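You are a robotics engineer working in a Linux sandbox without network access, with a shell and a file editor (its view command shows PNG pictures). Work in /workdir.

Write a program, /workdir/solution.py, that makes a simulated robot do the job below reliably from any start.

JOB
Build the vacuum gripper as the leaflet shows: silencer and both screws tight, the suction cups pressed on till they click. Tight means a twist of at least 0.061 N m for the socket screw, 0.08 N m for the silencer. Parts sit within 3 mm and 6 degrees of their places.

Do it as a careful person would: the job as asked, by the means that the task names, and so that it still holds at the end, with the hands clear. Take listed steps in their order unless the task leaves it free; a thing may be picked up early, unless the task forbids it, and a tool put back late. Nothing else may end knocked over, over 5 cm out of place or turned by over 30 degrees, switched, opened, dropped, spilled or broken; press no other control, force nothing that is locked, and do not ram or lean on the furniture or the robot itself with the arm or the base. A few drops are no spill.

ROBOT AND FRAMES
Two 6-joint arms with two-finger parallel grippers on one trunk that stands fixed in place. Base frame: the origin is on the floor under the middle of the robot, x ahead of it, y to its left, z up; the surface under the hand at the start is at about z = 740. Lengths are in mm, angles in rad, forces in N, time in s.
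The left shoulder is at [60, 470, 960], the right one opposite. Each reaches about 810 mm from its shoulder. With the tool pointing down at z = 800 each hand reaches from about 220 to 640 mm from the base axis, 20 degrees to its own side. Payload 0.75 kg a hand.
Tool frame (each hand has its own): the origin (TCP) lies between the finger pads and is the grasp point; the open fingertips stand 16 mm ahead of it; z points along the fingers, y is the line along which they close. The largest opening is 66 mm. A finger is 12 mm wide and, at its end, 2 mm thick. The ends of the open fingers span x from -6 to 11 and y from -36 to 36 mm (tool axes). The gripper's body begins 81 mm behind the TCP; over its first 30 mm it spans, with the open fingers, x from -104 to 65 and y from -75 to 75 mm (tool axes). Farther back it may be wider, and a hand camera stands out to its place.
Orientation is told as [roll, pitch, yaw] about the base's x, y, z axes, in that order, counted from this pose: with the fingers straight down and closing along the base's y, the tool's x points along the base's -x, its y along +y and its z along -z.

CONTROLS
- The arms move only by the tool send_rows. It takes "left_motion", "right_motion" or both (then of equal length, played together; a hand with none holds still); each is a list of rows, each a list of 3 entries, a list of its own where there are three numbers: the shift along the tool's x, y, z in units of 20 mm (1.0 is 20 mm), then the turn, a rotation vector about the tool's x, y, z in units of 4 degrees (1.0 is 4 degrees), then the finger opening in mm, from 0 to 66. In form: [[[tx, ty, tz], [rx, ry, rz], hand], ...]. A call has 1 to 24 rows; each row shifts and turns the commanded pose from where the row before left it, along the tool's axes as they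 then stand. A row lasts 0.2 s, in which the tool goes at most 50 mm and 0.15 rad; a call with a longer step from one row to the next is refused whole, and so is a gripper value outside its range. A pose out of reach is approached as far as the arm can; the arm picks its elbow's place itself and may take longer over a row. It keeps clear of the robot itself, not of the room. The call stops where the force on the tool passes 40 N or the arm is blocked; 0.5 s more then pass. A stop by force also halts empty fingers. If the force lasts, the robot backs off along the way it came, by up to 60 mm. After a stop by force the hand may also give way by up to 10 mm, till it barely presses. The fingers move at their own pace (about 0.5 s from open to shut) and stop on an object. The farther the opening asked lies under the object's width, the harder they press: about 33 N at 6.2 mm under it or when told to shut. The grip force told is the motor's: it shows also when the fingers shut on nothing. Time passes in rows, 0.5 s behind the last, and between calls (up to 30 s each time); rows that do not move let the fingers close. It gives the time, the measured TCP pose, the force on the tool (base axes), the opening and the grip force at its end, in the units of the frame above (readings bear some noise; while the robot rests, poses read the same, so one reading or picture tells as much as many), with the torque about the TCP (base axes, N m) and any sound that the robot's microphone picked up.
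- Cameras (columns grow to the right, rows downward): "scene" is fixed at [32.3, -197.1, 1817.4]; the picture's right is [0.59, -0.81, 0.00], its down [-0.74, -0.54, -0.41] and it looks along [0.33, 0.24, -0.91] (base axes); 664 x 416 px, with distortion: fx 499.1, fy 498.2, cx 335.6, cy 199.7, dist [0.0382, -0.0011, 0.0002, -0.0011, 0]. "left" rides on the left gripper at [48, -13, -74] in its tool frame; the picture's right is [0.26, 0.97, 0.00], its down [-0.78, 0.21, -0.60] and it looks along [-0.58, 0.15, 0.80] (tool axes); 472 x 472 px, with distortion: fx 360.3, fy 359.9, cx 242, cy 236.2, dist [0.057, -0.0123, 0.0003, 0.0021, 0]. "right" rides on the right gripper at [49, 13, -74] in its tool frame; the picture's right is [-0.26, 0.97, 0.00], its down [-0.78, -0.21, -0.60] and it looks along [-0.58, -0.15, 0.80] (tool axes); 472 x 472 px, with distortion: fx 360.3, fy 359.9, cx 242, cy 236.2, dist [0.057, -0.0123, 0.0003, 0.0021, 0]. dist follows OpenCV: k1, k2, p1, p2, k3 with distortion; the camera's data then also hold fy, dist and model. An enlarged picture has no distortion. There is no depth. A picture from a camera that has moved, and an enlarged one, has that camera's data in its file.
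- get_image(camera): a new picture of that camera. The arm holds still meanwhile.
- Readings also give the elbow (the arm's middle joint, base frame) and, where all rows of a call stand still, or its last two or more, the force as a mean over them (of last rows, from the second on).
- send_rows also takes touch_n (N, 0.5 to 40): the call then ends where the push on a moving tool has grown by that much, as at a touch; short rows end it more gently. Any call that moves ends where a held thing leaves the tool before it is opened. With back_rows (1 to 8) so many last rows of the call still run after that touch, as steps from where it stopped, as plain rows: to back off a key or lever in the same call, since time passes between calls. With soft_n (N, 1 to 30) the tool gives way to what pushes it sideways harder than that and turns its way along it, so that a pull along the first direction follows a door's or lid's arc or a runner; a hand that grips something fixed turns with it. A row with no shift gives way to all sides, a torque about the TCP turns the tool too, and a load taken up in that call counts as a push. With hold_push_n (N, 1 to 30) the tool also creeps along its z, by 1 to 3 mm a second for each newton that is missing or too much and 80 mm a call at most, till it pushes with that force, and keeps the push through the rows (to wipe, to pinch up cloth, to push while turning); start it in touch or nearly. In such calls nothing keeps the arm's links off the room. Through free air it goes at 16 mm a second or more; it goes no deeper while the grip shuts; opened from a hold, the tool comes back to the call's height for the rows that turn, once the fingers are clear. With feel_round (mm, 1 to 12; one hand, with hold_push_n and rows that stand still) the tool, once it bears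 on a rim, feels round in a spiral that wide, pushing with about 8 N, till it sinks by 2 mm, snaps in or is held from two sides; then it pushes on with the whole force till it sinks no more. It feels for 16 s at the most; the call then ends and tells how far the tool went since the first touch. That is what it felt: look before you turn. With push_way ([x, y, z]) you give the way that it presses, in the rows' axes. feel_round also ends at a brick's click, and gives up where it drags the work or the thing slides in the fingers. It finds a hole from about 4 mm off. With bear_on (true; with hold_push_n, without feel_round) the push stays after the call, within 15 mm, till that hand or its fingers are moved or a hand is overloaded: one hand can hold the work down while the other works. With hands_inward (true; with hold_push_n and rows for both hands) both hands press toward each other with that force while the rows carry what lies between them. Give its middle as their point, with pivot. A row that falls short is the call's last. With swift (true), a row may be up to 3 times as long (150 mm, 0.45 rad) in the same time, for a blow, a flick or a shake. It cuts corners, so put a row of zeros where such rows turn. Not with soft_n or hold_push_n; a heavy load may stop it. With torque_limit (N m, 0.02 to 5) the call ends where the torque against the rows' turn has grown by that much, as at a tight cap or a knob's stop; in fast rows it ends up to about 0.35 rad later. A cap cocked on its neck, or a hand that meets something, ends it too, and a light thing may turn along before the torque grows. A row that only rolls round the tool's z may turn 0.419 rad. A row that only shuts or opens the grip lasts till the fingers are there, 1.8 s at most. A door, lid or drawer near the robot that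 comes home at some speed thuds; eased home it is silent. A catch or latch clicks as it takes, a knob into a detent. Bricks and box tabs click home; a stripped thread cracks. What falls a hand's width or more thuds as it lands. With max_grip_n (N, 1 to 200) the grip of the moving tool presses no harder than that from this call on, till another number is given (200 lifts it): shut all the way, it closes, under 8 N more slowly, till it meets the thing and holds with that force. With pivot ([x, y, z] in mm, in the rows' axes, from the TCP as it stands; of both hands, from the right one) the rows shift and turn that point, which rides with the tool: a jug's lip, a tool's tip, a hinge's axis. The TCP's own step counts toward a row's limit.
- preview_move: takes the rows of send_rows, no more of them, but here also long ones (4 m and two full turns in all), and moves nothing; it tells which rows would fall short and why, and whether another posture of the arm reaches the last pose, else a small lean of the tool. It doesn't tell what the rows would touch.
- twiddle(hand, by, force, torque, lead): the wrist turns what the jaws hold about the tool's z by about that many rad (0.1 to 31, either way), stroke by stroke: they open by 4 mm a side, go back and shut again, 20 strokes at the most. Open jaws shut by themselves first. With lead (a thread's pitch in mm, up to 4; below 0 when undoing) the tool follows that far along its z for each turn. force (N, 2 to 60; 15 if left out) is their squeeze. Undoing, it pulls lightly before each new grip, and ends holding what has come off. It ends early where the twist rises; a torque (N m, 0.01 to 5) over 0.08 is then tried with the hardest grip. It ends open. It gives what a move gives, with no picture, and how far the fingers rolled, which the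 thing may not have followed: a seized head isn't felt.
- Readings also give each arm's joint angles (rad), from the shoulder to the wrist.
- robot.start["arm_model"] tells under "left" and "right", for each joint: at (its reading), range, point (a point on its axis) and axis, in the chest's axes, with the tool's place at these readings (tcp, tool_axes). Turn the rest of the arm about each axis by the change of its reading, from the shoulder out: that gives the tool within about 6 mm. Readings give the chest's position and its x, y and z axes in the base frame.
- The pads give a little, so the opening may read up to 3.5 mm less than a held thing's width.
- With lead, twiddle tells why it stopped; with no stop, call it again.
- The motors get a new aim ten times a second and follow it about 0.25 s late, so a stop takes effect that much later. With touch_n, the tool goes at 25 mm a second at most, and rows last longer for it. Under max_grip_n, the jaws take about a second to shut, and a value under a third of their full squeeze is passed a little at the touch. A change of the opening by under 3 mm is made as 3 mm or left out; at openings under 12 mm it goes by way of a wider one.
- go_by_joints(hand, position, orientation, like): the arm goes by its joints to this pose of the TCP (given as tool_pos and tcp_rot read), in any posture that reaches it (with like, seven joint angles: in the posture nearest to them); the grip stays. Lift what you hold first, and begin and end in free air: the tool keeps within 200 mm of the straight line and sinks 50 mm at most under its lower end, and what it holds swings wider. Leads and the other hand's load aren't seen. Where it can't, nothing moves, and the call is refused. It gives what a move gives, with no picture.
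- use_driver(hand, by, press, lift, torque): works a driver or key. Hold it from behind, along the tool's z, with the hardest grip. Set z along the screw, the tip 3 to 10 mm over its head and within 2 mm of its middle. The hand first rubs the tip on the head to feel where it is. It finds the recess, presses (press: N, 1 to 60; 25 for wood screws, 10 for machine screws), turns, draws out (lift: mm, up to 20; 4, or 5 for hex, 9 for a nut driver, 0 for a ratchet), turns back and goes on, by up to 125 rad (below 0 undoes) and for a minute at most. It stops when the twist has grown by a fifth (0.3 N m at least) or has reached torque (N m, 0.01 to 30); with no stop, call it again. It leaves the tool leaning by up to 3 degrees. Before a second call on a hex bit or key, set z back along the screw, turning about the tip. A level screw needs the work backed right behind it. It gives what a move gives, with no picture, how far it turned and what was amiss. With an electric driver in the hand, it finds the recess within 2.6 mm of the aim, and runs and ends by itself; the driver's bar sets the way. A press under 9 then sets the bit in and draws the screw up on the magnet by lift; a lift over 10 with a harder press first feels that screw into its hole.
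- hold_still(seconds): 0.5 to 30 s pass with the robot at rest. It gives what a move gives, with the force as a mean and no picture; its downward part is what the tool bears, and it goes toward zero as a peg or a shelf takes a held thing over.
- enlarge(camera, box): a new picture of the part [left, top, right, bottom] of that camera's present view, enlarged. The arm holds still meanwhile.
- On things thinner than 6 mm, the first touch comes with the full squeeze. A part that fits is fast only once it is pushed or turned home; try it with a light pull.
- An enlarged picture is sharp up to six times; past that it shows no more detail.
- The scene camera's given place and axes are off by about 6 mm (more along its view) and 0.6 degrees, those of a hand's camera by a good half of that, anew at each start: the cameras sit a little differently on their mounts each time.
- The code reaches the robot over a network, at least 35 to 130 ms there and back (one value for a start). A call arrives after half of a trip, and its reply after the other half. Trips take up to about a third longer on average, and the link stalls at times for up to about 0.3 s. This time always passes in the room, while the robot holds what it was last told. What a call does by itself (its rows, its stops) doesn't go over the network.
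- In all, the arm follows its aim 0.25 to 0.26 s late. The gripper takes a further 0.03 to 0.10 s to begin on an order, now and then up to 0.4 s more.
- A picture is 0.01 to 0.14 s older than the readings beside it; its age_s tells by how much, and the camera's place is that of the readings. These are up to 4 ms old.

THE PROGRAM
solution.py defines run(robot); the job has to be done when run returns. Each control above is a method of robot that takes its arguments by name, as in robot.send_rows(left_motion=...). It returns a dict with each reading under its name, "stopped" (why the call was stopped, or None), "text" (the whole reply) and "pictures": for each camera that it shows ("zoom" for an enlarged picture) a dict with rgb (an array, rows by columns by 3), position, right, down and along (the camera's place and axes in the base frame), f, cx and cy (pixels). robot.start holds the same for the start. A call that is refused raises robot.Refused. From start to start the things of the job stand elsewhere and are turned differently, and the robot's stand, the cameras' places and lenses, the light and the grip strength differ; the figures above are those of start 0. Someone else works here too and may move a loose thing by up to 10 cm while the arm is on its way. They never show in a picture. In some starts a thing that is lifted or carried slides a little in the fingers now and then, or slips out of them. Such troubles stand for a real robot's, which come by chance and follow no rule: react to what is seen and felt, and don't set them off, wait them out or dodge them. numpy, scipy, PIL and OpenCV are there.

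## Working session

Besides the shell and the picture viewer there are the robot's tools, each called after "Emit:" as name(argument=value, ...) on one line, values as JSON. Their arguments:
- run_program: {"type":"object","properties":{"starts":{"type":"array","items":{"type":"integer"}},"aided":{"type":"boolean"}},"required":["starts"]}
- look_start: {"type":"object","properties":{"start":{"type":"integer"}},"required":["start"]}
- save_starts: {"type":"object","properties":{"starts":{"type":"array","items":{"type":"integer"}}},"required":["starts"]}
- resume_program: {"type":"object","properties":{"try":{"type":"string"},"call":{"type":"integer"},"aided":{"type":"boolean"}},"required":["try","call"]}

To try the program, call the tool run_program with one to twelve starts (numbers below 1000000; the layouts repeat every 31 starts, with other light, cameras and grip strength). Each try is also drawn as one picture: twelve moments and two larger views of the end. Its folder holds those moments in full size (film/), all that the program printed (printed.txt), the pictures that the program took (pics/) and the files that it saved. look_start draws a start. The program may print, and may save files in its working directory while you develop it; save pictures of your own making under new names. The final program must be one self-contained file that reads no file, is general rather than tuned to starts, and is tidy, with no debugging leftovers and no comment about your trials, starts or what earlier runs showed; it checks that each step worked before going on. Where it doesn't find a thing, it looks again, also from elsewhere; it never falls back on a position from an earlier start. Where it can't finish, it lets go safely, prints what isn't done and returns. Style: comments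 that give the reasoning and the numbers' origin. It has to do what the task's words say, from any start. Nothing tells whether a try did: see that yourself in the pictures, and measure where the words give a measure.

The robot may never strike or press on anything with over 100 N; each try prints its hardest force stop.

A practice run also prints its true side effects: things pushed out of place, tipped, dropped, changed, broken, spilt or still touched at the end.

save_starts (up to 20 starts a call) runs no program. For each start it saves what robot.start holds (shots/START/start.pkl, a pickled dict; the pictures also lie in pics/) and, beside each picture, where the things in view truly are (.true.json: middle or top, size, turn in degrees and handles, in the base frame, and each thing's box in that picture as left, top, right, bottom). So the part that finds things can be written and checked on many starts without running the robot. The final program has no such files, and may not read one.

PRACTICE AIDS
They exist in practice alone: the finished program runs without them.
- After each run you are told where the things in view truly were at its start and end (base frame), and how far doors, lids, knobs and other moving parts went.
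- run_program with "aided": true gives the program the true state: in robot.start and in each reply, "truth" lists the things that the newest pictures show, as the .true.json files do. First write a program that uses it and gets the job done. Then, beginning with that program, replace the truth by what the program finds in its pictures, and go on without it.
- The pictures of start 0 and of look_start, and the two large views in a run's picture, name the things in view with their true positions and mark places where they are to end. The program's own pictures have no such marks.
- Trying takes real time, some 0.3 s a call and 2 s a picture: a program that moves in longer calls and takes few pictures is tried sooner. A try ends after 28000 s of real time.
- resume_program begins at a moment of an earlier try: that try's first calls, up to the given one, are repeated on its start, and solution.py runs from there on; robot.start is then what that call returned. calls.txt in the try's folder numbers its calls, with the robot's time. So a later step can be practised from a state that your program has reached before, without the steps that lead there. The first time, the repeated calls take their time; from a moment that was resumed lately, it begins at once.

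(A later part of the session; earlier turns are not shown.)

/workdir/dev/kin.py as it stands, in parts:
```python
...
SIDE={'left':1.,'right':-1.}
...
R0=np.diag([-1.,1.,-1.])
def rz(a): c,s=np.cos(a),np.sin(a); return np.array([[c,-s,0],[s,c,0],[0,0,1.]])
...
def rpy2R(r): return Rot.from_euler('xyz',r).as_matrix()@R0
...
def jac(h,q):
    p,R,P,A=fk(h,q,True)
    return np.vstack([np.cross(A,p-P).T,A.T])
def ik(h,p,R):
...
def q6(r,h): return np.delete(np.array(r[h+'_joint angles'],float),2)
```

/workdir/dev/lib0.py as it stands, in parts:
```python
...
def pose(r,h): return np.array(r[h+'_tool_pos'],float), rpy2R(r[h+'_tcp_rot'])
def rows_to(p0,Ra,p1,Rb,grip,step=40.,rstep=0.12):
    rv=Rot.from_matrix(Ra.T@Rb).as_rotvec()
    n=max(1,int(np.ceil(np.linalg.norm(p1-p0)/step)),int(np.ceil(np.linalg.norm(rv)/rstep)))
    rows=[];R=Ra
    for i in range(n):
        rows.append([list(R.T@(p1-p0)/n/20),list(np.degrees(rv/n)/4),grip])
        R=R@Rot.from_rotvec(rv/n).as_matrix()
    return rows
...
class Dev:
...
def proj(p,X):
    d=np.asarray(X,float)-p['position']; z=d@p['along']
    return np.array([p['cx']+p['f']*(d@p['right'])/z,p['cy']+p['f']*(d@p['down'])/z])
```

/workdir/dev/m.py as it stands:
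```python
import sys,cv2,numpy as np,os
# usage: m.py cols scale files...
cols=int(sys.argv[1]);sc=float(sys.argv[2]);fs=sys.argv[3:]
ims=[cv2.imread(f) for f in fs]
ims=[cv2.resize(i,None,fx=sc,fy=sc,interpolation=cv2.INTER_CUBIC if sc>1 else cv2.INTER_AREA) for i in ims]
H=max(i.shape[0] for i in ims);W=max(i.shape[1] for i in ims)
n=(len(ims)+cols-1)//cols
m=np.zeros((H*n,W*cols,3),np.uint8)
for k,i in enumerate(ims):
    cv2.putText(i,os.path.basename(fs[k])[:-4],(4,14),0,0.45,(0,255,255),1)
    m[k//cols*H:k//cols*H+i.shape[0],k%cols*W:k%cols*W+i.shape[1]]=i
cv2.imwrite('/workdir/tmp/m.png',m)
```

Emit:
run_program(starts=[0,4,9], aided=true)

```text
start 0: the program ran to its end; ended at 88 s after 106 calls; force stops 0; side effects: none; picture: runs/007_start0/film.png
truly, at the start (base frame, mm): brass stem middle [553.0, 286.0, 766.0], turned -51.0 degrees; brass stem middle [224.0, 187.0, 766.0], turned 107.0 degrees; brass stem middle [360.0, 11.0, 766.0], turned 155.0 degrees; brass stem middle [336.0, 332.0, 766.0], turned -69.0 degrees; keeper middle [440.0, 98.0, 756.0], turned -90.0 degrees; suction cup middle [299.0, 21.0, 754.0], turned -154.0 degrees; suction cup middle [307.0, -134.0, 754.0], turned 48.0 degrees; suction cup middle [328.0, -470.0, 754.0], turned -114.0 degrees; silencer middle [245.0, 46.0, 761.0], turned -133.0 degrees; silencer block middle [270.0, -200.0, 747.0], turned -90.0 degrees; stem board middle [310.0, 170.0, 751.0], turned -90.0 degrees; leaflet middle [638.0, -12.0, 873.0], turned -98.0 degrees; peg board middle [310.0, -360.0, 747.0], turned -90.0 degrees; hex driver middle [479.0, -428.0, 807.0], turned -91.0 degrees; screw block middle [480.0, -389.0, 755.0], turned -91.0 degrees
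truly, at the end (base frame, mm): brass stem middle [553.0, 286.0, 766.0], turned -51.0 degrees; brass stem middle [224.0, 187.0, 766.0], turned 107.0 degrees; brass stem middle [360.0, 11.0, 766.0], turned 155.0 degrees; brass stem middle [336.0, 332.0, 766.0], turned -69.0 degrees; keeper middle [440.0, 98.0, 756.0], turned -90.0 degrees; suction cup middle [299.0, 21.0, 754.0], turned -154.0 degrees; suction cup middle [307.0, -134.0, 754.0], turned 48.0 degrees; suction cup middle [328.0, -470.0, 754.0], turned -114.0 degrees; suction cup middle [231.0, -468.0, 754.0], turned 166.0 degrees; silencer middle [245.0, 46.0, 761.0], turned -133.0 degrees; stem board middle [310.0, 170.0, 751.0], turned -90.0 degrees; leaflet middle [638.0, -12.0, 873.0], turned -98.0 degrees; silencer block middle [270.0, -200.0, 747.0], turned -90.0 degrees; peg board middle [310.0, -360.0, 747.0], turned -90.0 degrees; screw block middle [480.0, -389.0, 755.0], turned -91.0 degrees

start 4: the program ran to its end; ended at 97 s after 106 calls; force stops 0; side effects: none; picture: runs/007_start4/film.png
truly, at the start (base frame, mm): brass stem middle [569.0, 348.0, 766.0], turned -65.0 degrees; brass stem middle [484.0, -165.0, 766.0], turned 175.0 degrees; brass stem middle [419.0, 61.0, 766.0], turned -138.0 degrees; brass stem middle [402.0, -60.0, 766.0], turned -165.0 degrees; keeper middle [659.0, 106.0, 756.0], turned -106.0 degrees; suction cup middle [374.0, -227.0, 754.0], turned -108.0 degrees; suction cup middle [553.0, -212.0, 754.0], turned -6.0 degrees; suction cup middle [622.0, -205.0, 754.0], turned 44.0 degrees; suction cup middle [652.0, -89.0, 754.0], turned -69.0 degrees; socket screw middle [605.0, -332.0, 763.0], turned -73.0 degrees; socket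 screw middle [614.0, -364.0, 763.0], turned -73.0 degrees; silencer middle [482.0, -423.0, 761.0], turned 113.0 degrees; silencer block middle [420.0, -150.0, 747.0], turned -90.0 degrees; peg board middle [460.0, -310.0, 747.0], turned -90.0 degrees; stem board middle [460.0, 220.0, 751.0], turned -90.0 degrees; hex driver middle [628.0, -412.0, 807.0], turned -73.0 degrees
truly, at the end (base frame, mm): brass stem middle [569.0, 348.0, 766.0], turned -65.0 degrees; brass stem middle [484.0, -165.0, 766.0], turned 175.0 degrees; brass stem middle [419.0, 61.0, 766.0], turned -138.0 degrees; brass stem middle [402.0, -60.0, 766.0], turned -165.0 degrees; keeper middle [659.0, 106.0, 756.0], turned -106.0 degrees; suction cup middle [553.0, -212.0, 754.0], turned -6.0 degrees; suction cup middle [622.0, -205.0, 754.0], turned 44.0 degrees; suction cup middle [652.0, -89.0, 754.0], turned -69.0 degrees; silencer middle [482.0, -423.0, 761.0], turned 113.0 degrees; silencer block middle [420.0, -150.0, 747.0], turned -90.0 degrees; stem board middle [460.0, 220.0, 751.0], turned -90.0 degrees; keeper rest middle [659.0, 106.0, 746.0], turned -106.0 degrees; peg board middle [460.0, -310.0, 747.0], turned -90.0 degrees

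start 9: the program ran to its end; ended at 88 s after 106 calls; force stops 0; side effects: none; picture: runs/007_start9/film.png
truly, at the start (base frame, mm): brass stem middle [496.0, 312.0, 766.0], turned -133.0 degrees; brass stem middle [386.0, 398.0, 766.0], turned 113.0 degrees; brass stem middle [565.0, 271.0, 766.0], turned 80.0 degrees; brass stem middle [452.0, 82.0, 766.0], turned -20.0 degrees; keeper middle [557.0, 144.0, 756.0], turned -75.0 degrees; suction cup middle [352.0, -29.0, 754.0], turned 99.0 degrees; suction cup middle [386.0, 25.0, 754.0], turned 24.0 degrees; suction cup middle [491.0, -157.0, 754.0], turned -32.0 degrees; suction cup middle [563.0, -143.0, 754.0], turned 52.0 degrees; socket screw middle [543.0, -251.0, 763.0], turned -85.0 degrees; socket screw middle [546.0, -283.0, 763.0], turned -85.0 degrees; silencer middle [638.0, -18.0, 761.0], turned -140.0 degrees; silencer block middle [370.0, -100.0, 747.0], turned -90.0 degrees; peg board middle [410.0, -260.0, 747.0], turned -90.0 degrees; hex driver middle [550.0, -334.0, 807.0], turned -85.0 degrees; screw block middle [547.0, -295.0, 755.0], turned -85.0 degrees
truly, at the end (base frame, mm): brass stem middle [496.0, 312.0, 766.0], turned -133.0 degrees; brass stem middle [386.0, 398.0, 766.0], turned 113.0 degrees; brass stem middle [565.0, 271.0, 766.0], turned 80.0 degrees; brass stem middle [452.0, 82.0, 766.0], turned -20.0 degrees; keeper middle [557.0, 144.0, 756.0], turned -75.0 degrees; suction cup middle [352.0, -29.0, 754.0], turned 99.0 degrees; suction cup middle [386.0, 25.0, 754.0], turned 24.0 degrees; suction cup middle [491.0, -157.0, 754.0], turned -32.0 degrees; suction cup middle [563.0, -143.0, 754.0], turned 52.0 degrees; silencer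 middle [638.0, -18.0, 761.0], turned -140.0 degrees; silencer block middle [370.0, -100.0, 747.0], turned -90.0 degrees; keeper rest middle [557.0, 144.0, 746.0], turned -75.0 degrees; stem board middle [410.0, 270.0, 751.0], turned -90.0 degrees; peg board middle [410.0, -260.0, 747.0], turned -90.0 degrees; screw block middle [547.0, -295.0, 755.0], turned -85.0 degrees; hex driver middle [550.0, -334.0, 807.0], turned -85.0 degrees
```

```bash
cd /workdir; ls runs; python3 -c "import matplotlib"
```

```text
002_start1
004_start0
005_start0
006_start0
007_start0
007_start4
007_start9Traceback (most recent call last):
  File "<string>", line 1, in <module>
    import matplotlib
ModuleNotFoundError: No module named 'matplotlib'
```

```bash
cd /workdir; stat -c '%y %n' runs/007*/printed.txt runs/007*/log.pkl; cat > dev/plot.py <<'E'
import numpy as np,cv2
COL=[(200,0,0),(0,0,220),(0,150,0),(200,0,200),(0,160,200),(120,120,0),(0,0,0)]
def panel(series,title='',W=600,H=200,dots=False):
    im=np.full((H,W,3),255,np.uint8)
    series=[(np.arange(len(s)),np.array(s)) if not isinstance(s,tuple) else (np.array(s[0]),np.array(s[1])) for s in series]
    x0=min(s[0].min() for s in series);x1=max(s[0].max() for s in series);y0=min(s[1].min() for s in series);y1=max(s[1].max() for s in series)+1e-9
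    fx=lambda x:50+(x-x0)/(x1-x0+1e-12)*(W-60); fy=lambda y:H-15-(y-y0)/(y1-y0)*(H-30)
    for y in np.linspace(y0,y1,5):
        cv2.line(im,(50,int(fy(y))),(W,int(fy(y))),(225,225,225)); cv2.putText(im,'%.3g'%y,(0,int(fy(y))+4),0,0.38,(0,0,0))
    if y0<0<y1: cv2.line(im,(50,int(fy(0))),(W,int(fy(0))),(130,130,130))
    for x in np.linspace(x0,x1,5): cv2.putText(im,'%.4g'%x,(int(fx(x))-25,H-2),0,0.38,(0,0,0))
    for k,(x,y) in enumerate(series):
        P=np.c_[fx(x),fy(y)].astype(np.int32)
        if not dots: cv2.polylines(im,[P],False,COL[k%7],1,cv2.LINE_AA)
        for p in P: cv2.circle(im,tuple(int(v) for v in p),1+dots,COL[k%7],-1)
    cv2.putText(im,title,(60,12),0,0.45,(0,0,0))
    return im
def grid(ps,cols,fn='/workdir/tmp/m.png'):
    while len(ps)%cols: ps.append(np.full_like(ps[0],255))
    cv2.imwrite(fn,np.vstack([np.hstack(ps[i:i+cols]) for i in range(0,len(ps),cols)]))
E
python3 - <<'E'
import sys; sys.path.insert(0,'dev')
from kin import *; from plot import *
import pickle
h='right'; E=[];T=[]
for s in (0,4,9):
    L=pickle.load(open(f'runs/007_start{s}/log.pkl','rb'))
    e=[];t=[]
    for l in L:
        r=l['r']; q=ik(h,np.array(r[h+'_tool_pos']),rpy2R(r[h+'_tcp_rot']))
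        if q is None: q=q6(r,h)
        J=jac(h,q); J[:3]/=1000
        e.append(l['qc']-q); t.append(-J.T@np.r_[r[h+'_contact_force'],r[h+'_ft_torque']])
    E.append(np.array(e));T.append(np.array(t))
ps=[]
for j in range(6):
    ps+=[panel([e[:,j]*1000 for e in E],f'cmd-q j{j} mrad',H=160),panel([t[:,j] for t in T],f'tau j{j}',H=160),panel([(e[:,j]*1000,t[:,j]) for e,t in zip(E,T)],f'tau vs e',H=160,dots=True)]
grid(ps,3)
E
```

```text
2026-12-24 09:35:54.325610405 +0000 runs/007_start0/printed.txt
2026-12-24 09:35:56.320482902 +0000 runs/007_start4/printed.txt
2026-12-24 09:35:55.111545307 +0000 runs/007_start9/printed.txt
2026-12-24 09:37:14.420404713 +0000 runs/007_start0/log.pkl
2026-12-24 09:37:23.085467281 +0000 runs/007_start4/log.pkl
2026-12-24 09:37:13.827310069 +0000 runs/007_start9/log.pkl
```

View /workdir/tmp/m.png

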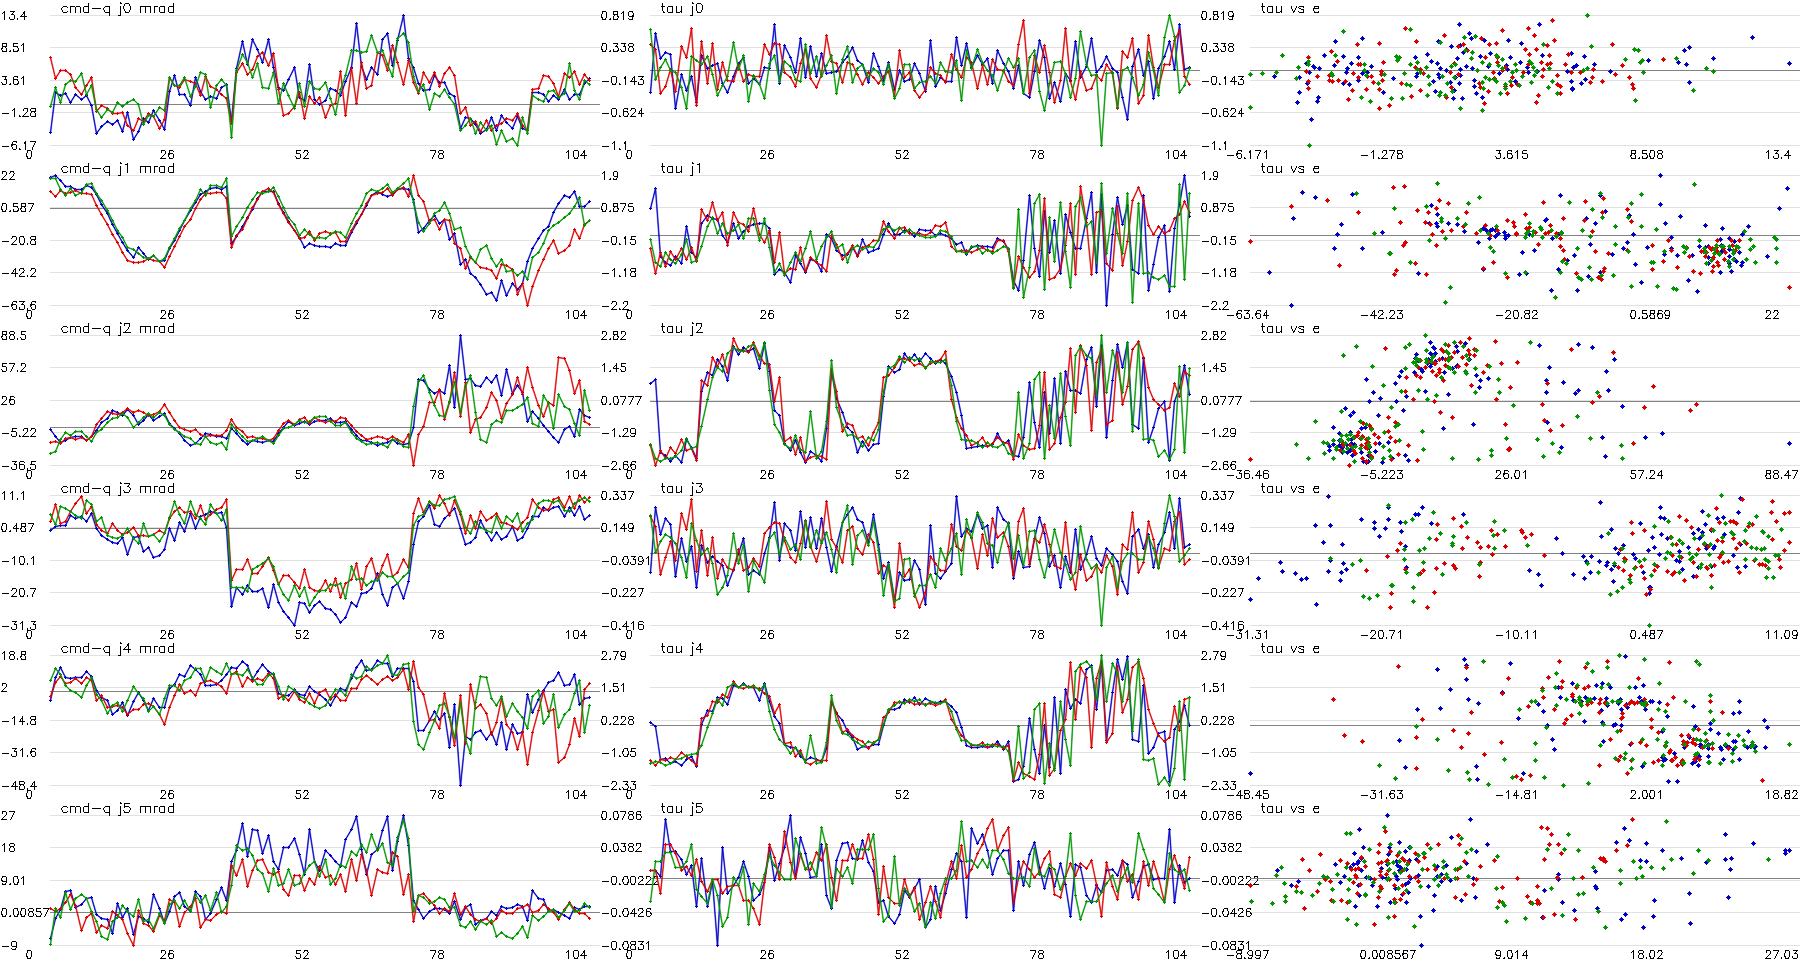

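```bash
cd /workdir
cat dev/lib0.py dev/kin.py > solution.py; cat >> solution.py <<'E'
CAM={'left':(np.array([48,-13,-74.]),np.array([-0.58,0.15,0.8])),'right':(np.array([49,13,-74.]),np.array([-0.58,-0.15,0.8]))}
def run(robot):
    d=Dev(robot); r=robot.start
    cmd={h:(pose(r,h)[0],R0) for h in SIDE}; log=[]
    def go(h,ps,tag=None):
        rows=[]
        for p,R in ps:
            rows+=rows_to(*cmd[h],p,R,66); cmd[h]=(p,R)
        for i in range(0,len(rows),24): d.r=r=robot.send_rows(**{h+'_motion':rows[i:i+24]})
        log.append(dict(tag=tag,h=h,cmd=cmd[h],n=len(rows),r={k:v for k,v in r.items() if k not in('pictures','truth','text')}))
    sb=[t for t in r['truth'] if t['name']=='silencer block'][0]['centre']
    B=np.array([sb[0]+140,sb[1]+100,795.])
    go('left',[(np.array([300,400,1050.]),R0)])
    h='right'; P=np.array([380,-330,950.]); go(h,[(P,R0)])
    for i in range(14): P=P+[0,1.5,0]; go(h,[(P,R0)],'one')
    for i in range(14): P=P+[0,1.5,0]; go(h,[(P,R0)]*4,'wait')
    for i in range(10): P=P+[0,.02,0]; go(h,[(P,R0)],'tiny')
    rng=np.random.default_rng(1); n=0
    for h in ('right','left'):
        k=0
        while k<16:
            P=np.array([rng.uniform(250,B[0]+30),rng.uniform(-300,300)+B[1],rng.uniform(900,1020)])
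            az=np.arctan2(B[1]-P[1],B[0]+60-P[0])
            R=rz(az+rng.uniform(-.6,.6))@rpy2R([rng.uniform(-.2,.2),rng.uniform(-.4,.3),0])
            q=ik(h,P,R)
            if q is None or q[2]<0.75 or q[4]>2.1 or abs(q[5])>2.8: continue
            c=P+R@CAM[h][0]; v=B-c; v/=np.linalg.norm(v); vt=R.T@v
            if vt@CAM[h][1]<0.94 or vt[0]<-0.55: continue
            go(h,[(P,R)],'view'); k+=1; n+=1
            pic=dict(position=c,along=R@CAM[h][1],right=R@np.array([0.26*SIDE[h],.97,0]),down=R@np.array([-.78,.21*SIDE[h],-.6]),f=360,cx=242,cy=236)
            u=proj(pic,B); w=min(236,360*125/np.linalg.norm(B-c)+25); u=np.clip(u,w,472-w)
            d.pic('v%02d'%n,h,[u[0]-w,u[1]-w,u[0]+w,u[1]+w])
        go(h,[(np.array([300,400*SIDE[h],1050.]),R0)])
    pickle.dump(log,open('log.pkl','wb'))
E
```

```text
(no output)
```

Emit:
run_program(starts=[0,8,19], aided=true)

```text
start 0: the program ran to its end; ended at 109 s after 106 calls; force stops 0; side effects: none; picture: runs/008_start0/film.png
truly, at the start (base frame, mm): brass stem middle [553.0, 286.0, 766.0], turned -51.0 degrees; brass stem middle [224.0, 187.0, 766.0], turned 107.0 degrees; brass stem middle [360.0, 11.0, 766.0], turned 155.0 degrees; brass stem middle [336.0, 332.0, 766.0], turned -69.0 degrees; keeper middle [440.0, 98.0, 756.0], turned -90.0 degrees; suction cup middle [299.0, 21.0, 754.0], turned -154.0 degrees; suction cup middle [307.0, -134.0, 754.0], turned 48.0 degrees; suction cup middle [328.0, -470.0, 754.0], turned -114.0 degrees; silencer middle [245.0, 46.0, 761.0], turned -133.0 degrees; silencer block middle [270.0, -200.0, 747.0], turned -90.0 degrees; stem board middle [310.0, 170.0, 751.0], turned -90.0 degrees; leaflet middle [638.0, -12.0,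 873.0], turned -98.0 degrees; peg board middle [310.0, -360.0, 747.0], turned -90.0 degrees; hex driver middle [479.0, -428.0, 807.0], turned -91.0 degrees; screw block middle [480.0, -389.0, 755.0], turned -91.0 degrees
truly, at the end (base frame, mm): brass stem middle [553.0, 286.0, 766.0], turned -51.0 degrees; brass stem middle [224.0, 187.0, 766.0], turned 107.0 degrees; brass stem middle [360.0, 11.0, 766.0], turned 155.0 degrees; brass stem middle [336.0, 332.0, 766.0], turned -69.0 degrees; keeper middle [440.0, 98.0, 756.0], turned -90.0 degrees; suction cup middle [299.0, 21.0, 754.0], turned -154.0 degrees; suction cup middle [307.0, -134.0, 754.0], turned 48.0 degrees; suction cup middle [328.0, -470.0, 754.0], turned -114.0 degrees; suction cup middle [231.0, -468.0, 754.0], turned 166.0 degrees; socket screw middle [480.0, -344.0, 763.0], turned -91.0 degrees; socket screw middle [480.0, -377.0, 763.0], turned -91.0 degrees; silencer middle [245.0, 46.0, 761.0], turned -133.0 degrees; hex driver middle [479.0, -428.0, 807.0], turned -91.0 degrees; peg board middle [310.0, -360.0, 747.0], turned -90.0 degrees; screw block middle [480.0, -389.0, 755.0], turned -91.0 degrees; silencer block middle [270.0, -200.0, 747.0], turned -90.0 degrees

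start 8: the program ran to its end; ended at 116 s after 106 calls; force stops 0; side effects: none; picture: runs/008_start8/film.png
truly, at the start (base frame, mm): brass stem middle [225.0, 157.0, 766.0], turned 109.0 degrees; brass stem middle [414.0, 91.0, 766.0], turned 68.0 degrees; brass stem middle [361.0, 473.0, 766.0], turned -150.0 degrees; brass stem middle [505.0, 91.0, 766.0], turned 132.0 degrees; keeper middle [509.0, 268.0, 756.0], turned -69.0 degrees; suction cup middle [410.0, -397.0, 754.0], turned 11.0 degrees; suction cup middle [278.0, -30.0, 754.0], turned -127.0 degrees; suction cup middle [436.0, -110.0, 754.0], turned -160.0 degrees; suction cup middle [492.0, -74.0, 754.0], turned -173.0 degrees; socket screw middle [452.0, -173.0, 763.0], turned -94.0 degrees; socket screw middle [449.0, -206.0, 763.0], turned -94.0 degrees; silencer middle [316.0, 96.0, 761.0], turned 16.0 degrees; stem board middle [310.0, 270.0, 751.0], turned -90.0 degrees; silencer block middle [270.0, -100.0, 747.0], turned -90.0 degrees; hex driver middle [444.0, -256.0, 807.0], turned -94.0 degrees; peg board middle [310.0, -260.0, 747.0], turned -90.0 degrees
truly, at the end (base frame, mm): brass stem middle [225.0, 157.0, 766.0], turned 109.0 degrees; brass stem middle [414.0, 91.0, 766.0], turned 68.0 degrees; brass stem middle [361.0, 473.0, 766.0], turned -150.0 degrees; brass stem middle [505.0, 91.0, 766.0], turned 132.0 degrees; keeper middle [509.0, 268.0, 756.0], turned -69.0 degrees; suction cup middle [410.0, -397.0, 754.0], turned 11.0 degrees; suction cup middle [278.0, -30.0, 754.0], turned -127.0 degrees; suction cup middle [436.0, -110.0, 754.0], turned -160.0 degrees; suction cup middle [492.0, -74.0, 754.0], turned -173.0 degrees; socket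 screw middle [452.0, -173.0, 763.0], turned -94.0 degrees; socket screw middle [449.0, -206.0, 763.0], turned -94.0 degrees; silencer middle [316.0, 96.0, 761.0], turned 16.0 degrees; hex driver middle [444.0, -256.0, 807.0], turned -94.0 degrees; stem board middle [310.0, 270.0, 751.0], turned -90.0 degrees; peg board middle [310.0, -260.0, 747.0], turned -90.0 degrees; screw block middle [448.0, -218.0, 755.0], turned -94.0 degrees

start 19: the program ran to its end; ended at 112 s after 106 calls; force stops 0; side effects: none; picture: runs/008_start19/film.png
truly, at the start (base frame, mm): brass stem middle [533.0, 200.0, 766.0], turned -51.0 degrees; brass stem middle [529.0, 123.0, 766.0], turned -115.0 degrees; brass stem middle [366.0, 149.0, 766.0], turned -127.0 degrees; brass stem middle [288.0, 162.0, 766.0], turned 59.0 degrees; keeper middle [511.0, 307.0, 756.0], turned -92.0 degrees; suction cup middle [291.0, -117.0, 754.0], turned -52.0 degrees; suction cup middle [436.0, 147.0, 754.0], turned 97.0 degrees; suction cup middle [413.0, -366.0, 754.0], turned 46.0 degrees; suction cup middle [515.0, -16.0, 754.0], turned 69.0 degrees; socket screw middle [518.0, -199.0, 763.0], turned -115.0 degrees; socket screw middle [504.0, -228.0, 763.0], turned -115.0 degrees; silencer middle [396.0, -93.0, 761.0], turned -25.0 degrees; stem board middle [360.0, 320.0, 751.0], turned -90.0 degrees; silencer block middle [320.0, -50.0, 747.0], turned -90.0 degrees; keeper rest middle [511.0, 307.0, 746.0], turned -92.0 degrees; hex driver middle [482.0, -274.0, 807.0], turned -115.0 degrees
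truly, at the end (base frame, mm): brass stem middle [533.0, 200.0, 766.0], turned -51.0 degrees; brass stem middle [529.0, 123.0, 766.0], turned -115.0 degrees; brass stem middle [366.0, 149.0, 766.0], turned -127.0 degrees; brass stem middle [288.0, 162.0, 766.0], turned 59.0 degrees; keeper middle [511.0, 307.0, 756.0], turned -92.0 degrees; suction cup middle [291.0, -117.0, 754.0], turned -52.0 degrees; suction cup middle [436.0, 147.0, 754.0], turned 97.0 degrees; suction cup middle [413.0, -366.0, 754.0], turned 46.0 degrees; suction cup middle [515.0, -16.0, 754.0], turned 69.0 degrees; socket screw middle [518.0, -199.0, 763.0], turned -115.0 degrees; socket screw middle [504.0, -228.0, 763.0], turned -115.0 degrees; silencer middle [396.0, -93.0, 761.0], turned -25.0 degrees; hex driver middle [482.0, -274.0, 807.0], turned -115.0 degrees; stem board middle [360.0, 320.0, 751.0], turned -90.0 degrees; peg board middle [360.0, -210.0, 747.0], turned -90.0 degrees; keeper rest middle [511.0, 307.0, 746.0], turned -92.0 degrees
```

```bash
cd /workdir; python3 - <<'E'
import sys; sys.path.insert(0,'dev')
from kin import *
import pickle,glob
np.set_printoptions(precision=1,suppress=True,linewidth=220)
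for f in sorted(glob.glob('runs/008*/log.pkl')):
    L=pickle.load(open(f,'rb'))
    for tag in ('one','wait','tiny'):
        print(tag,np.array([l['cmd'][0][1]-l['r']['right_tool_pos'][1] for l in L if l['tag']==tag]))
E
cd runs/008_start8; python3 ../../dev/m.py 8 0.5 v*.png
```

```text
one [2.  2.3 2.4 2.4 2.4 2.3 2.3 2.3 1.4 2.7 2.8 2.6 2.5 2.1]
wait [1.8 1.5 2.5 2.1 3.  2.2 1.9 1.8 1.7 2.2 2.2 2.5 2.3 2. ]
tiny [1.8 1.7 1.7 1.6 1.6 1.5 1.4 1.4 1.3 1.3]
one [1.  2.  2.  2.4 1.9 2.5 1.9 2.1 2.  2.4 2.7 2.  2.5 2.1]
wait [1.9 2.3 2.5 2.7 2.  2.1 2.5 2.3 2.7 2.2 3.  2.7 2.2 3. ]
tiny [2.9 2.8 2.8 2.7 2.6 2.6 2.5 2.5 2.5 2.4]
one [1.2 2.1 1.8 2.9 3.3 3.7 3.5 2.7 2.9 3.1 3.1 3.1 3.1 3.2]
wait [3.3 3.2 2.5 3.  3.2 3.2 3.3 2.7 1.9 2.4 3.2 3.1 3.1 3.3]
tiny [3.1 3.  3.  2.7 2.6 2.5 2.4 2.4 2.3 2.3]
```

View /workdir/tmp/m.png

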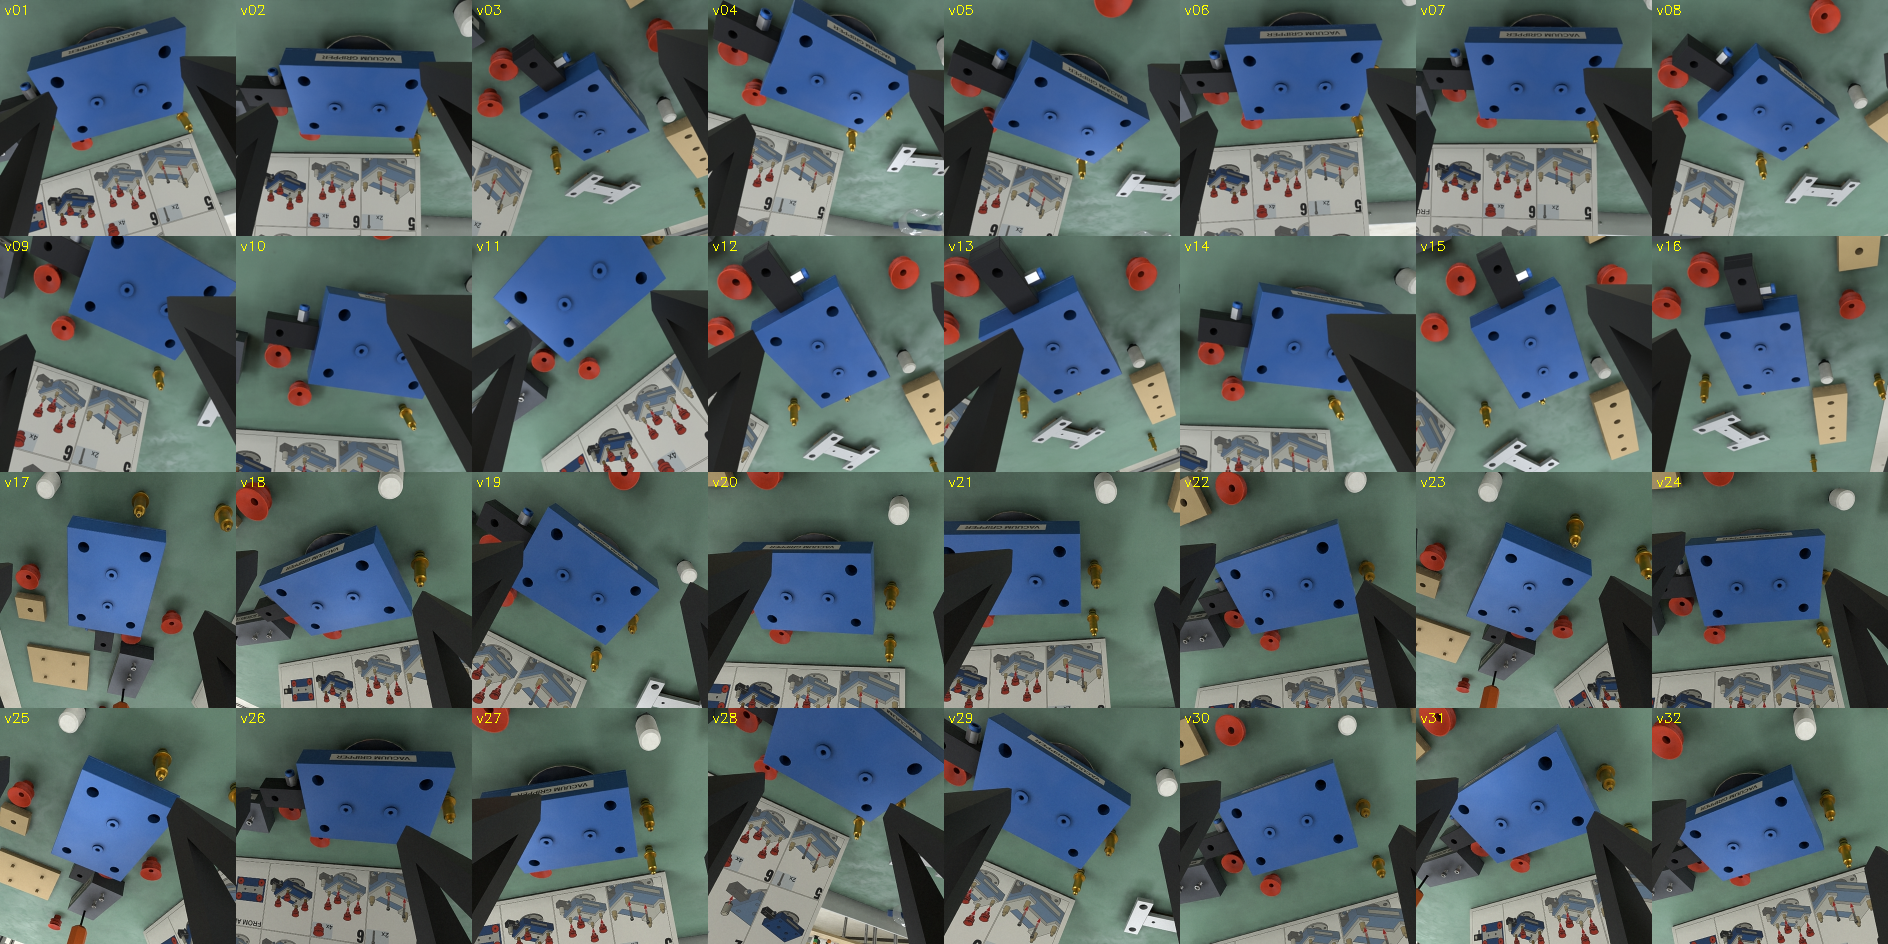

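```bash
cd /workdir; cat > dev/vis.py <<'E'
import numpy as np,cv2,pickle,itertools
from scipy.spatial.transform import Rotation as Rot
from scipy.optimize import least_squares
from scipy import ndimage as ndi
def rv(v): return cv2.Rodrigues(np.asarray(v,float))[0]
def camR(p):
    M=np.array([p['right'],p['down'],p['along']]).T; U,_,V=np.linalg.svd(M); return U@V
def Kof(p): return np.array([[p['f'],0,p['cx']],[0,p.get('fy',p['f']),p['cy']],[0,0,1]])
def pj(K,Xc): return Xc[...,:2]/Xc[...,2:]*[K[0,0],K[1,1]]+K[:2,2]
def circle(c,r,n=24):
    a=np.arange(n)*2*np.pi/n; N=np.c_[np.cos(a),np.sin(a),0*a]
    return np.asarray(c)+r*N,np.c_[-N[:,1],N[:,0],0*a],N
def line(a,b,out,n=20):
    a,b=np.array(a,float),np.array(b,float); t=(np.arange(n)+.5)/n
    return a+t[:,None]*(b-a),np.tile((b-a)/np.linalg.norm(b-a),(n,1)),np.tile(np.array(out,float),(n,1))
def cat(L): return [np.vstack([l[i] for l in L]) for i in range(3)]
def flip(c): return c[0],c[1],-c[2]
def edges(ch,u,n,L,thr):
    s=np.arange(-L-1,L+1.01,0.5)
    P=u[:,None]+s[None,:,None]*n[:,None]
    v=ndi.map_coordinates(ch,[P[...,1],P[...,0]],order=1,mode='nearest')
    g=(v[:,:-2]-v[:,2:]); s=s[1:-1]
    k=np.clip(g.argmax(1),1,len(s)-2); i=np.arange(len(u))
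    a,b,c=g[i,k-1],g[i,k],g[i,k+1]
    d=s[k]+0.25*(a-c)/np.minimum(a-2*b+c,-1e-6)
    ok=(b>thr)&(b>=a)&(b>=c)&(u>2).all(1)&(u<np.array(ch.shape[::-1])-3).all(1)
    return u+d[:,None]*n,ok,b
def normals(K,R,t,X,T,N):
    u=pj(K,X@R.T+t); tt=pj(K,(X+T*.1)@R.T+t)-u; nn=pj(K,(X+N*.1)@R.T+t)-u
    n=np.c_[-tt[:,1],tt[:,0]]; n/=np.linalg.norm(n,axis=1)[:,None]; n*=np.sign((n*nn).sum(1))[:,None]
    return u,n
def body(D):
    a,b,hx,hy,hr,bx,bz,br=D
    L=[line([-a,b,0],[a,b,0],[0,1,0],40),line([-a,-b,0],[a,-b,0],[0,-1,0],40),line([a,-b,0],[a,b,0],[1,0,0],30),line([-a,-b,0],[-a,b,0],[-1,0,0],30)]
    L+=[flip(circle([sx*hx,sy*hy,0],hr)) for sx in(1,-1) for sy in(1,-1)]+[flip(circle([sx*bx,0,bz],br,12)) for sx in (1,-1)]
    return cat(L)
def blue(rgb):
    f=rgb.astype(np.float32); return f[...,2]-(f[...,0]+f[...,1])/2
def holes(rgb):
    b=cv2.GaussianBlur(blue(rgb),(0,0),1); top=np.percentile(b[b>25],60)
    m=(b>0.55*top).astype(np.uint8)
    n,lab,st,c=cv2.connectedComponentsWithStats(m); k=1+st[1:,4].argmax(); m=lab==k
    h=(ndi.binary_fill_holes(m)&~m).astype(np.uint8)
    n,lab,st,c=cv2.connectedComponentsWithStats(h)
    o=[i for i in np.argsort(-st[1:,4])+1 if st[i,4]>8 and rgb[lab==i].mean()<50]
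    return c[o],st[o,4]
E
cat > dev/fitbody.py <<'E'
import sys,glob; sys.path.insert(0,'/workdir/dev')
from vis import *
np.set_printoptions(precision=2,suppress=True,linewidth=200)
D=np.array([70,50,54,36,6,24,4,2.5]); V=[]
for f in sorted(glob.glob('runs/008*/v*.pkl')):
    d=pickle.load(open(f,'rb')); p=d['pic']; K=Kof(p); Rc=camR(p)
    c,a=holes(p['rgb'])
    if len(c)<5: continue
    ray=np.c_[(c-K[:2,2])/K[0,0],np.ones(len(c))]@Rc.T; W=p['position']+ray*((795-p['position'][2])/ray[:,2:])
    M=np.array([[sx*D[2],sy*D[3],0] for sx in(1,-1) for sy in(1,-1)]+[[D[5],0,D[6]],[-D[5],0,D[6]]],float)
    best=None
    for yaw in np.radians(np.arange(-135,-45,3)):
      for sc in (.85,1,1.15):
        Mw=sc*M@rv([0,0,yaw]).T
        for j in range(6):
            dd=np.linalg.norm((Mw-Mw[j]+W[0])[:,None,:2]-W[None,:,:2],axis=2); s=np.minimum(dd.min(1),15).sum()
            if best is None or s<best[0]: best=(s,dd)
    dd=best[1]; ok=dd.min(1)<15
    if ok.sum()<5: continue
    _,r,t=cv2.solvePnP(M[ok],c[dd.argmin(1)[ok]],K,None,flags=cv2.SOLVEPNP_SQPNP)
    V.append(dict(f=f,K=K,x=np.r_[r.ravel(),t.ravel()],ch=cv2.GaussianBlur(blue(p['rgb']),(0,0),0.8),d=d))
print(len(V))
for it,L in enumerate((12,8,4,3,2,2,2)):
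    X,T,N=body(D); A=np.zeros((8,8));g=np.zeros(8)
    for v in V:
        u,n=normals(v['K'],rv(v['x'][:3]),v['x'][3:],X,T,N); e,ok,_=edges(v['ch'],u,n,L,5)
        res=lambda x,X=X:((pj(v['K'],X[ok]@rv(x[:3]).T+x[3:])-e[ok])*n[ok]).sum(1)
        s=least_squares(res,v['x'],loss='cauchy',f_scale=L/4,x_scale=[.01]*3+[1]*3); v['x']=s.x
        r=res(s.x); v['rms']=np.median(abs(r)); v['n']=(abs(r)<.7).sum(); w=1/(1+(r/(L/4))**2)
        Jx=np.array([(res(s.x+1e-5*k)-r)/1e-5 for k in np.eye(6)]).T; Jd=np.array([(res(s.x,body(D+1e-4*k)[0])-r)/1e-4 for k in np.eye(8)]).T
        Jx*=w[:,None]**.5;Jd*=w[:,None]**.5; Jd-=Jx@np.linalg.lstsq(Jx,Jd,rcond=None)[0]
        A+=Jd.T@Jd; g+=Jd.T@(r*w**.5)
    A[2,2]+=1e12; D=D-np.linalg.solve(A,g); print(D,np.median([v['rms'] for v in V]))
print([v['n'] for v in V].__repr__().replace('np.int64',''))
pickle.dump([dict(f=v['f'],x=v['x'],n=v['n'],cam=v['d']['cam'],r=v['d']['r'],Rc=camR(v['d']['pic']),pc=v['d']['pic']['position']) for v in V],open('tmp/poses.pkl','wb'))
E
python3 dev/fitbody.py
```

```text
75
[74.32 53.59 54.   35.39  6.13 24.85  2.95  2.39] 0.9604377194478934
[74.86 53.91 54.   35.23  5.62 24.94  2.96  2.32] 0.29689113921233856
[74.8  53.88 54.   35.26  6.08 24.95  2.84  2.39] 0.21951932420742254
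[74.75 53.89 54.   35.27  6.15 24.95  2.82  2.4 ] 0.1249385661952211
[74.74 53.89 54.   35.27  6.16 24.94  2.81  2.41] 0.10616798562034616
[74.74 53.89 54.   35.28  6.16 24.94  2.81  2.41] 0.10431336424036419
[74.73 53.89 54.   35.28  6.16 24.94  2.81  2.41] 0.10190806072765074
[(259), (190), (235), (242), (246), (245), (259), (260), (246), (229), (250), (235), (242), (220), (259), (250), (224), (246), (241), (221), (147), (163), (250), (254), (56), (240), (253), (244), (228), (256), (248), (198), (230), (233), (231), (226), (167), (236), (259), (215), (260), (240), (257), (216), (257), (234), (216), (238), (242), (244), (235), (244), (251), (240), (248), (201), (249), (210), (250), (252), (257), (258), (244), (200), (245), (260), (259), (248), (222), (195), (197), (217), (250), (138), (248)]
```

```bash
cd /workdir; sed -i 's/D=np.array(\[70,50,54,36,6,24,4,2.5\])/D=np.array([72,52,52,34,6,24,3,2.4])/' dev/fitbody.py; python3 dev/fitbody.py | tail -2 | head -1; cat > dev/fitkin.py <<'E'
import sys; sys.path.insert(0,'/workdir/dev')
from vis import *; from kin import *
np.set_printoptions(precision=2,suppress=True,linewidth=200)
P=[v for v in pickle.load(open('tmp/poses.pkl','rb')) if v['n']>185]
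for s in ('start8/',):
    V=[v for v in P if s in v['f']]
    for v in V:
        h=v['cam']; Rb=v['Rc']@rv(v['x'][:3]); pb=v['pc']+v['Rc']@v['x'][3:]
        q=q6(v['r'],h); az=-SIDE[h]*q[0]
        up=rz(-az)@Rb[:,2]
        p,R=np.array(v['r'][h+'_tool_pos']),rpy2R(v['r'][h+'_tcp_rot'])
        tcp_b=Rb.T@(p-pb)
        print(v['f'][-7:-4],h[0],q,'tilt(rad,tan)',np.degrees(up[:2]),'yaw %.1f'%np.degrees(np.arctan2(Rb[1,0],Rb[0,0])),pb.round(0),'ztop %.1f'%(p[2]-tcp_b[2]),R.T@(v['pc']-p))
E
python3 dev/fitkin.py
```

```text
[71.97 51.91 52.   33.98  5.94 24.02  2.7   2.32] 0.10159178248770423
v01 r [ 1.1   0.53  1.35 -0.1   1.02  1.15] tilt(rad,tan) [-1.34 -1.02] yaw -92.8 [387.   1. 801.] ztop 801.2 [ 48.5   14.47 -72.97]
v02 r [ 1.25  0.57  1.25 -0.32  1.27  1.12] tilt(rad,tan) [-1.79 -0.52] yaw -92.4 [387.  -1. 801.] ztop 800.8 [ 48.21  13.29 -73.64]
v04 r [ 1.15  0.23  1.67 -0.27  0.94  0.55] tilt(rad,tan) [-1.57 -1.09] yaw -92.7 [392.  -2. 803.] ztop 801.5 [ 47.98  12.75 -73.46]
v05 r [ 1.15  0.22  1.76 -0.2   0.9   0.48] tilt(rad,tan) [-1.56 -1.01] yaw -92.7 [393.  -4. 803.] ztop 801.2 [ 48.69  12.38 -73.02]
v06 r [ 1.24  0.43  1.4  -0.35  1.16  1.15] tilt(rad,tan) [-1.88 -0.92] yaw -92.5 [387.   1. 800.] ztop 800.2 [ 48.11  13.84 -73.29]
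v07 r [ 1.24  0.48  1.29 -0.34  1.3   1.12] tilt(rad,tan) [-1.91 -0.61] yaw -92.4 [388.   1. 801.] ztop 800.3 [ 47.98  13.67 -73.44]
v08 r [ 0.86 -0.18  1.97  0.21  1.04 -0.23] tilt(rad,tan) [-0.54 -0.94] yaw -93.1 [401.  -7. 803.] ztop 801.2 [ 48.42  12.35 -73.8 ]
v11 r [0.89 0.77 0.85 0.15 1.4  1.38] tilt(rad,tan) [-0.55 -0.93] yaw -93.1 [387.   7. 803.] ztop 802.7 [ 48.67  14.27 -73.04]
v12 r [ 0.8   0.23  1.59  0.21  1.24 -0.57] tilt(rad,tan) [-0.59 -0.24] yaw -93.1 [403.  -6. 803.] ztop 801.1 [ 48.29  12.26 -73.43]
v13 r [ 0.73  0.22  1.75  0.39  1.07 -0.84] tilt(rad,tan) [-0.11 -0.34] yaw -93.4 [404.  -7. 801.] ztop 800.4 [ 47.94  12.17 -72.97]
v15 r [ 0.67  0.36  1.29  0.16  1.49 -0.71] tilt(rad,tan) [-0.8  -0.15] yaw -92.9 [406.  -1. 803.] ztop 800.9 [ 47.95  11.73 -73.72]
v16 r [ 0.47 -0.07  1.85  0.35  1.25 -1.28] tilt(rad,tan) [-0.42 -0.39] yaw -93.3 [413.  -6. 802.] ztop 799.5 [ 49.24  12.91 -73.5 ]
v17 l [ 0.67  0.35  1.24  0.19  1.49 -1.1 ] tilt(rad,tan) [-1.01 -2.41] yaw -92.7 [396.   4. 798.] ztop 802.2 [ 47.8  -11.96 -74.1 ]
v18 l [ 1.04  0.15  1.88 -0.03  0.75  0.22] tilt(rad,tan) [-1.11 -2.79] yaw -93.7 [391.  -9. 809.] ztop 805.1 [ 49.12 -13.02 -74.14]
v19 l [1.09 0.63 0.92 0.03 1.49 1.42] tilt(rad,tan) [-1.32 -2.79] yaw -92.4 [403.  -9. 809.] ztop 804.1 [ 48.28 -13.18 -74.86]
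v20 l [ 1.04  0.25  1.61 -0.02  1.11  0.68] tilt(rad,tan) [-1.16 -2.72] yaw -93.4 [395.  -9. 809.] ztop 804.8 [ 48.64 -12.16 -74.42]
v22 l [0.93 0.52 1.21 0.14 1.38 0.24] tilt(rad,tan) [-1.29 -2.18] yaw -92.8 [397.  -5. 806.] ztop 803.3 [ 48.42 -12.59 -74.62]
v23 l [ 0.71  0.08  1.78  0.21  1.13 -0.85] tilt(rad,tan) [-1.05 -2.54] yaw -93.1 [391.   1. 801.] ztop 803.2 [ 49.1  -12.97 -74.24]
v24 l [1.05 0.74 0.84 0.04 1.62 0.67] tilt(rad,tan) [-1.29 -2.39] yaw -92.5 [400.  -8. 807.] ztop 803.2 [ 47.71 -13.03 -74.8 ]
v25 l [ 0.73  0.33  1.57  0.23  1.22 -0.87] tilt(rad,tan) [-1.16 -2.21] yaw -93.3 [391.   0. 802.] ztop 802.6 [ 48.72 -12.67 -74.87]
v26 l [ 1.19  0.45  1.37 -0.22  1.02  0.9 ] tilt(rad,tan) [-0.82 -3.  ] yaw -93.4 [398. -11. 811.] ztop 805.4 [ 48.19 -13.44 -73.77]
v27 l [ 1.26  0.34  1.54 -0.38  1.22  0.94] tilt(rad,tan) [-0.43 -2.41] yaw -93.8 [393. -15. 811.] ztop 805.8 [ 48.72 -11.88 -73.95]
v28 l [ 1.15  0.7   1.1  -0.39  1.16  1.49] tilt(rad,tan) [-0.56 -3.03] yaw -93.4 [397.  -9. 808.] ztop 806.0 [ 48.14 -13.55 -73.64]
v29 l [ 1.11  0.45  1.35 -0.11  1.18  1.35] tilt(rad,tan) [-1.01 -2.88] yaw -93.2 [397. -10. 809.] ztop 804.6 [ 48.63 -12.31 -74.67]
v30 l [0.95 0.53 0.97 0.08 1.7  0.32] tilt(rad,tan) [-1.11 -2.05] yaw -92.3 [400.  -6. 806.] ztop 803.8 [ 48.55 -12.52 -74.29]
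v31 l [ 0.92  0.5   1.39  0.11  1.13 -0.01] tilt(rad,tan) [-1.28 -2.4 ] yaw -93.2 [394.  -4. 804.] ztop 803.1 [ 48.66 -12.55 -73.75]
v32 l [ 1.21  0.15  1.68 -0.29  1.13  0.58] tilt(rad,tan) [-0.57 -2.74] yaw -93.5 [394. -13. 811.] ztop 805.8 [ 49.1  -12.77 -74.09]
```

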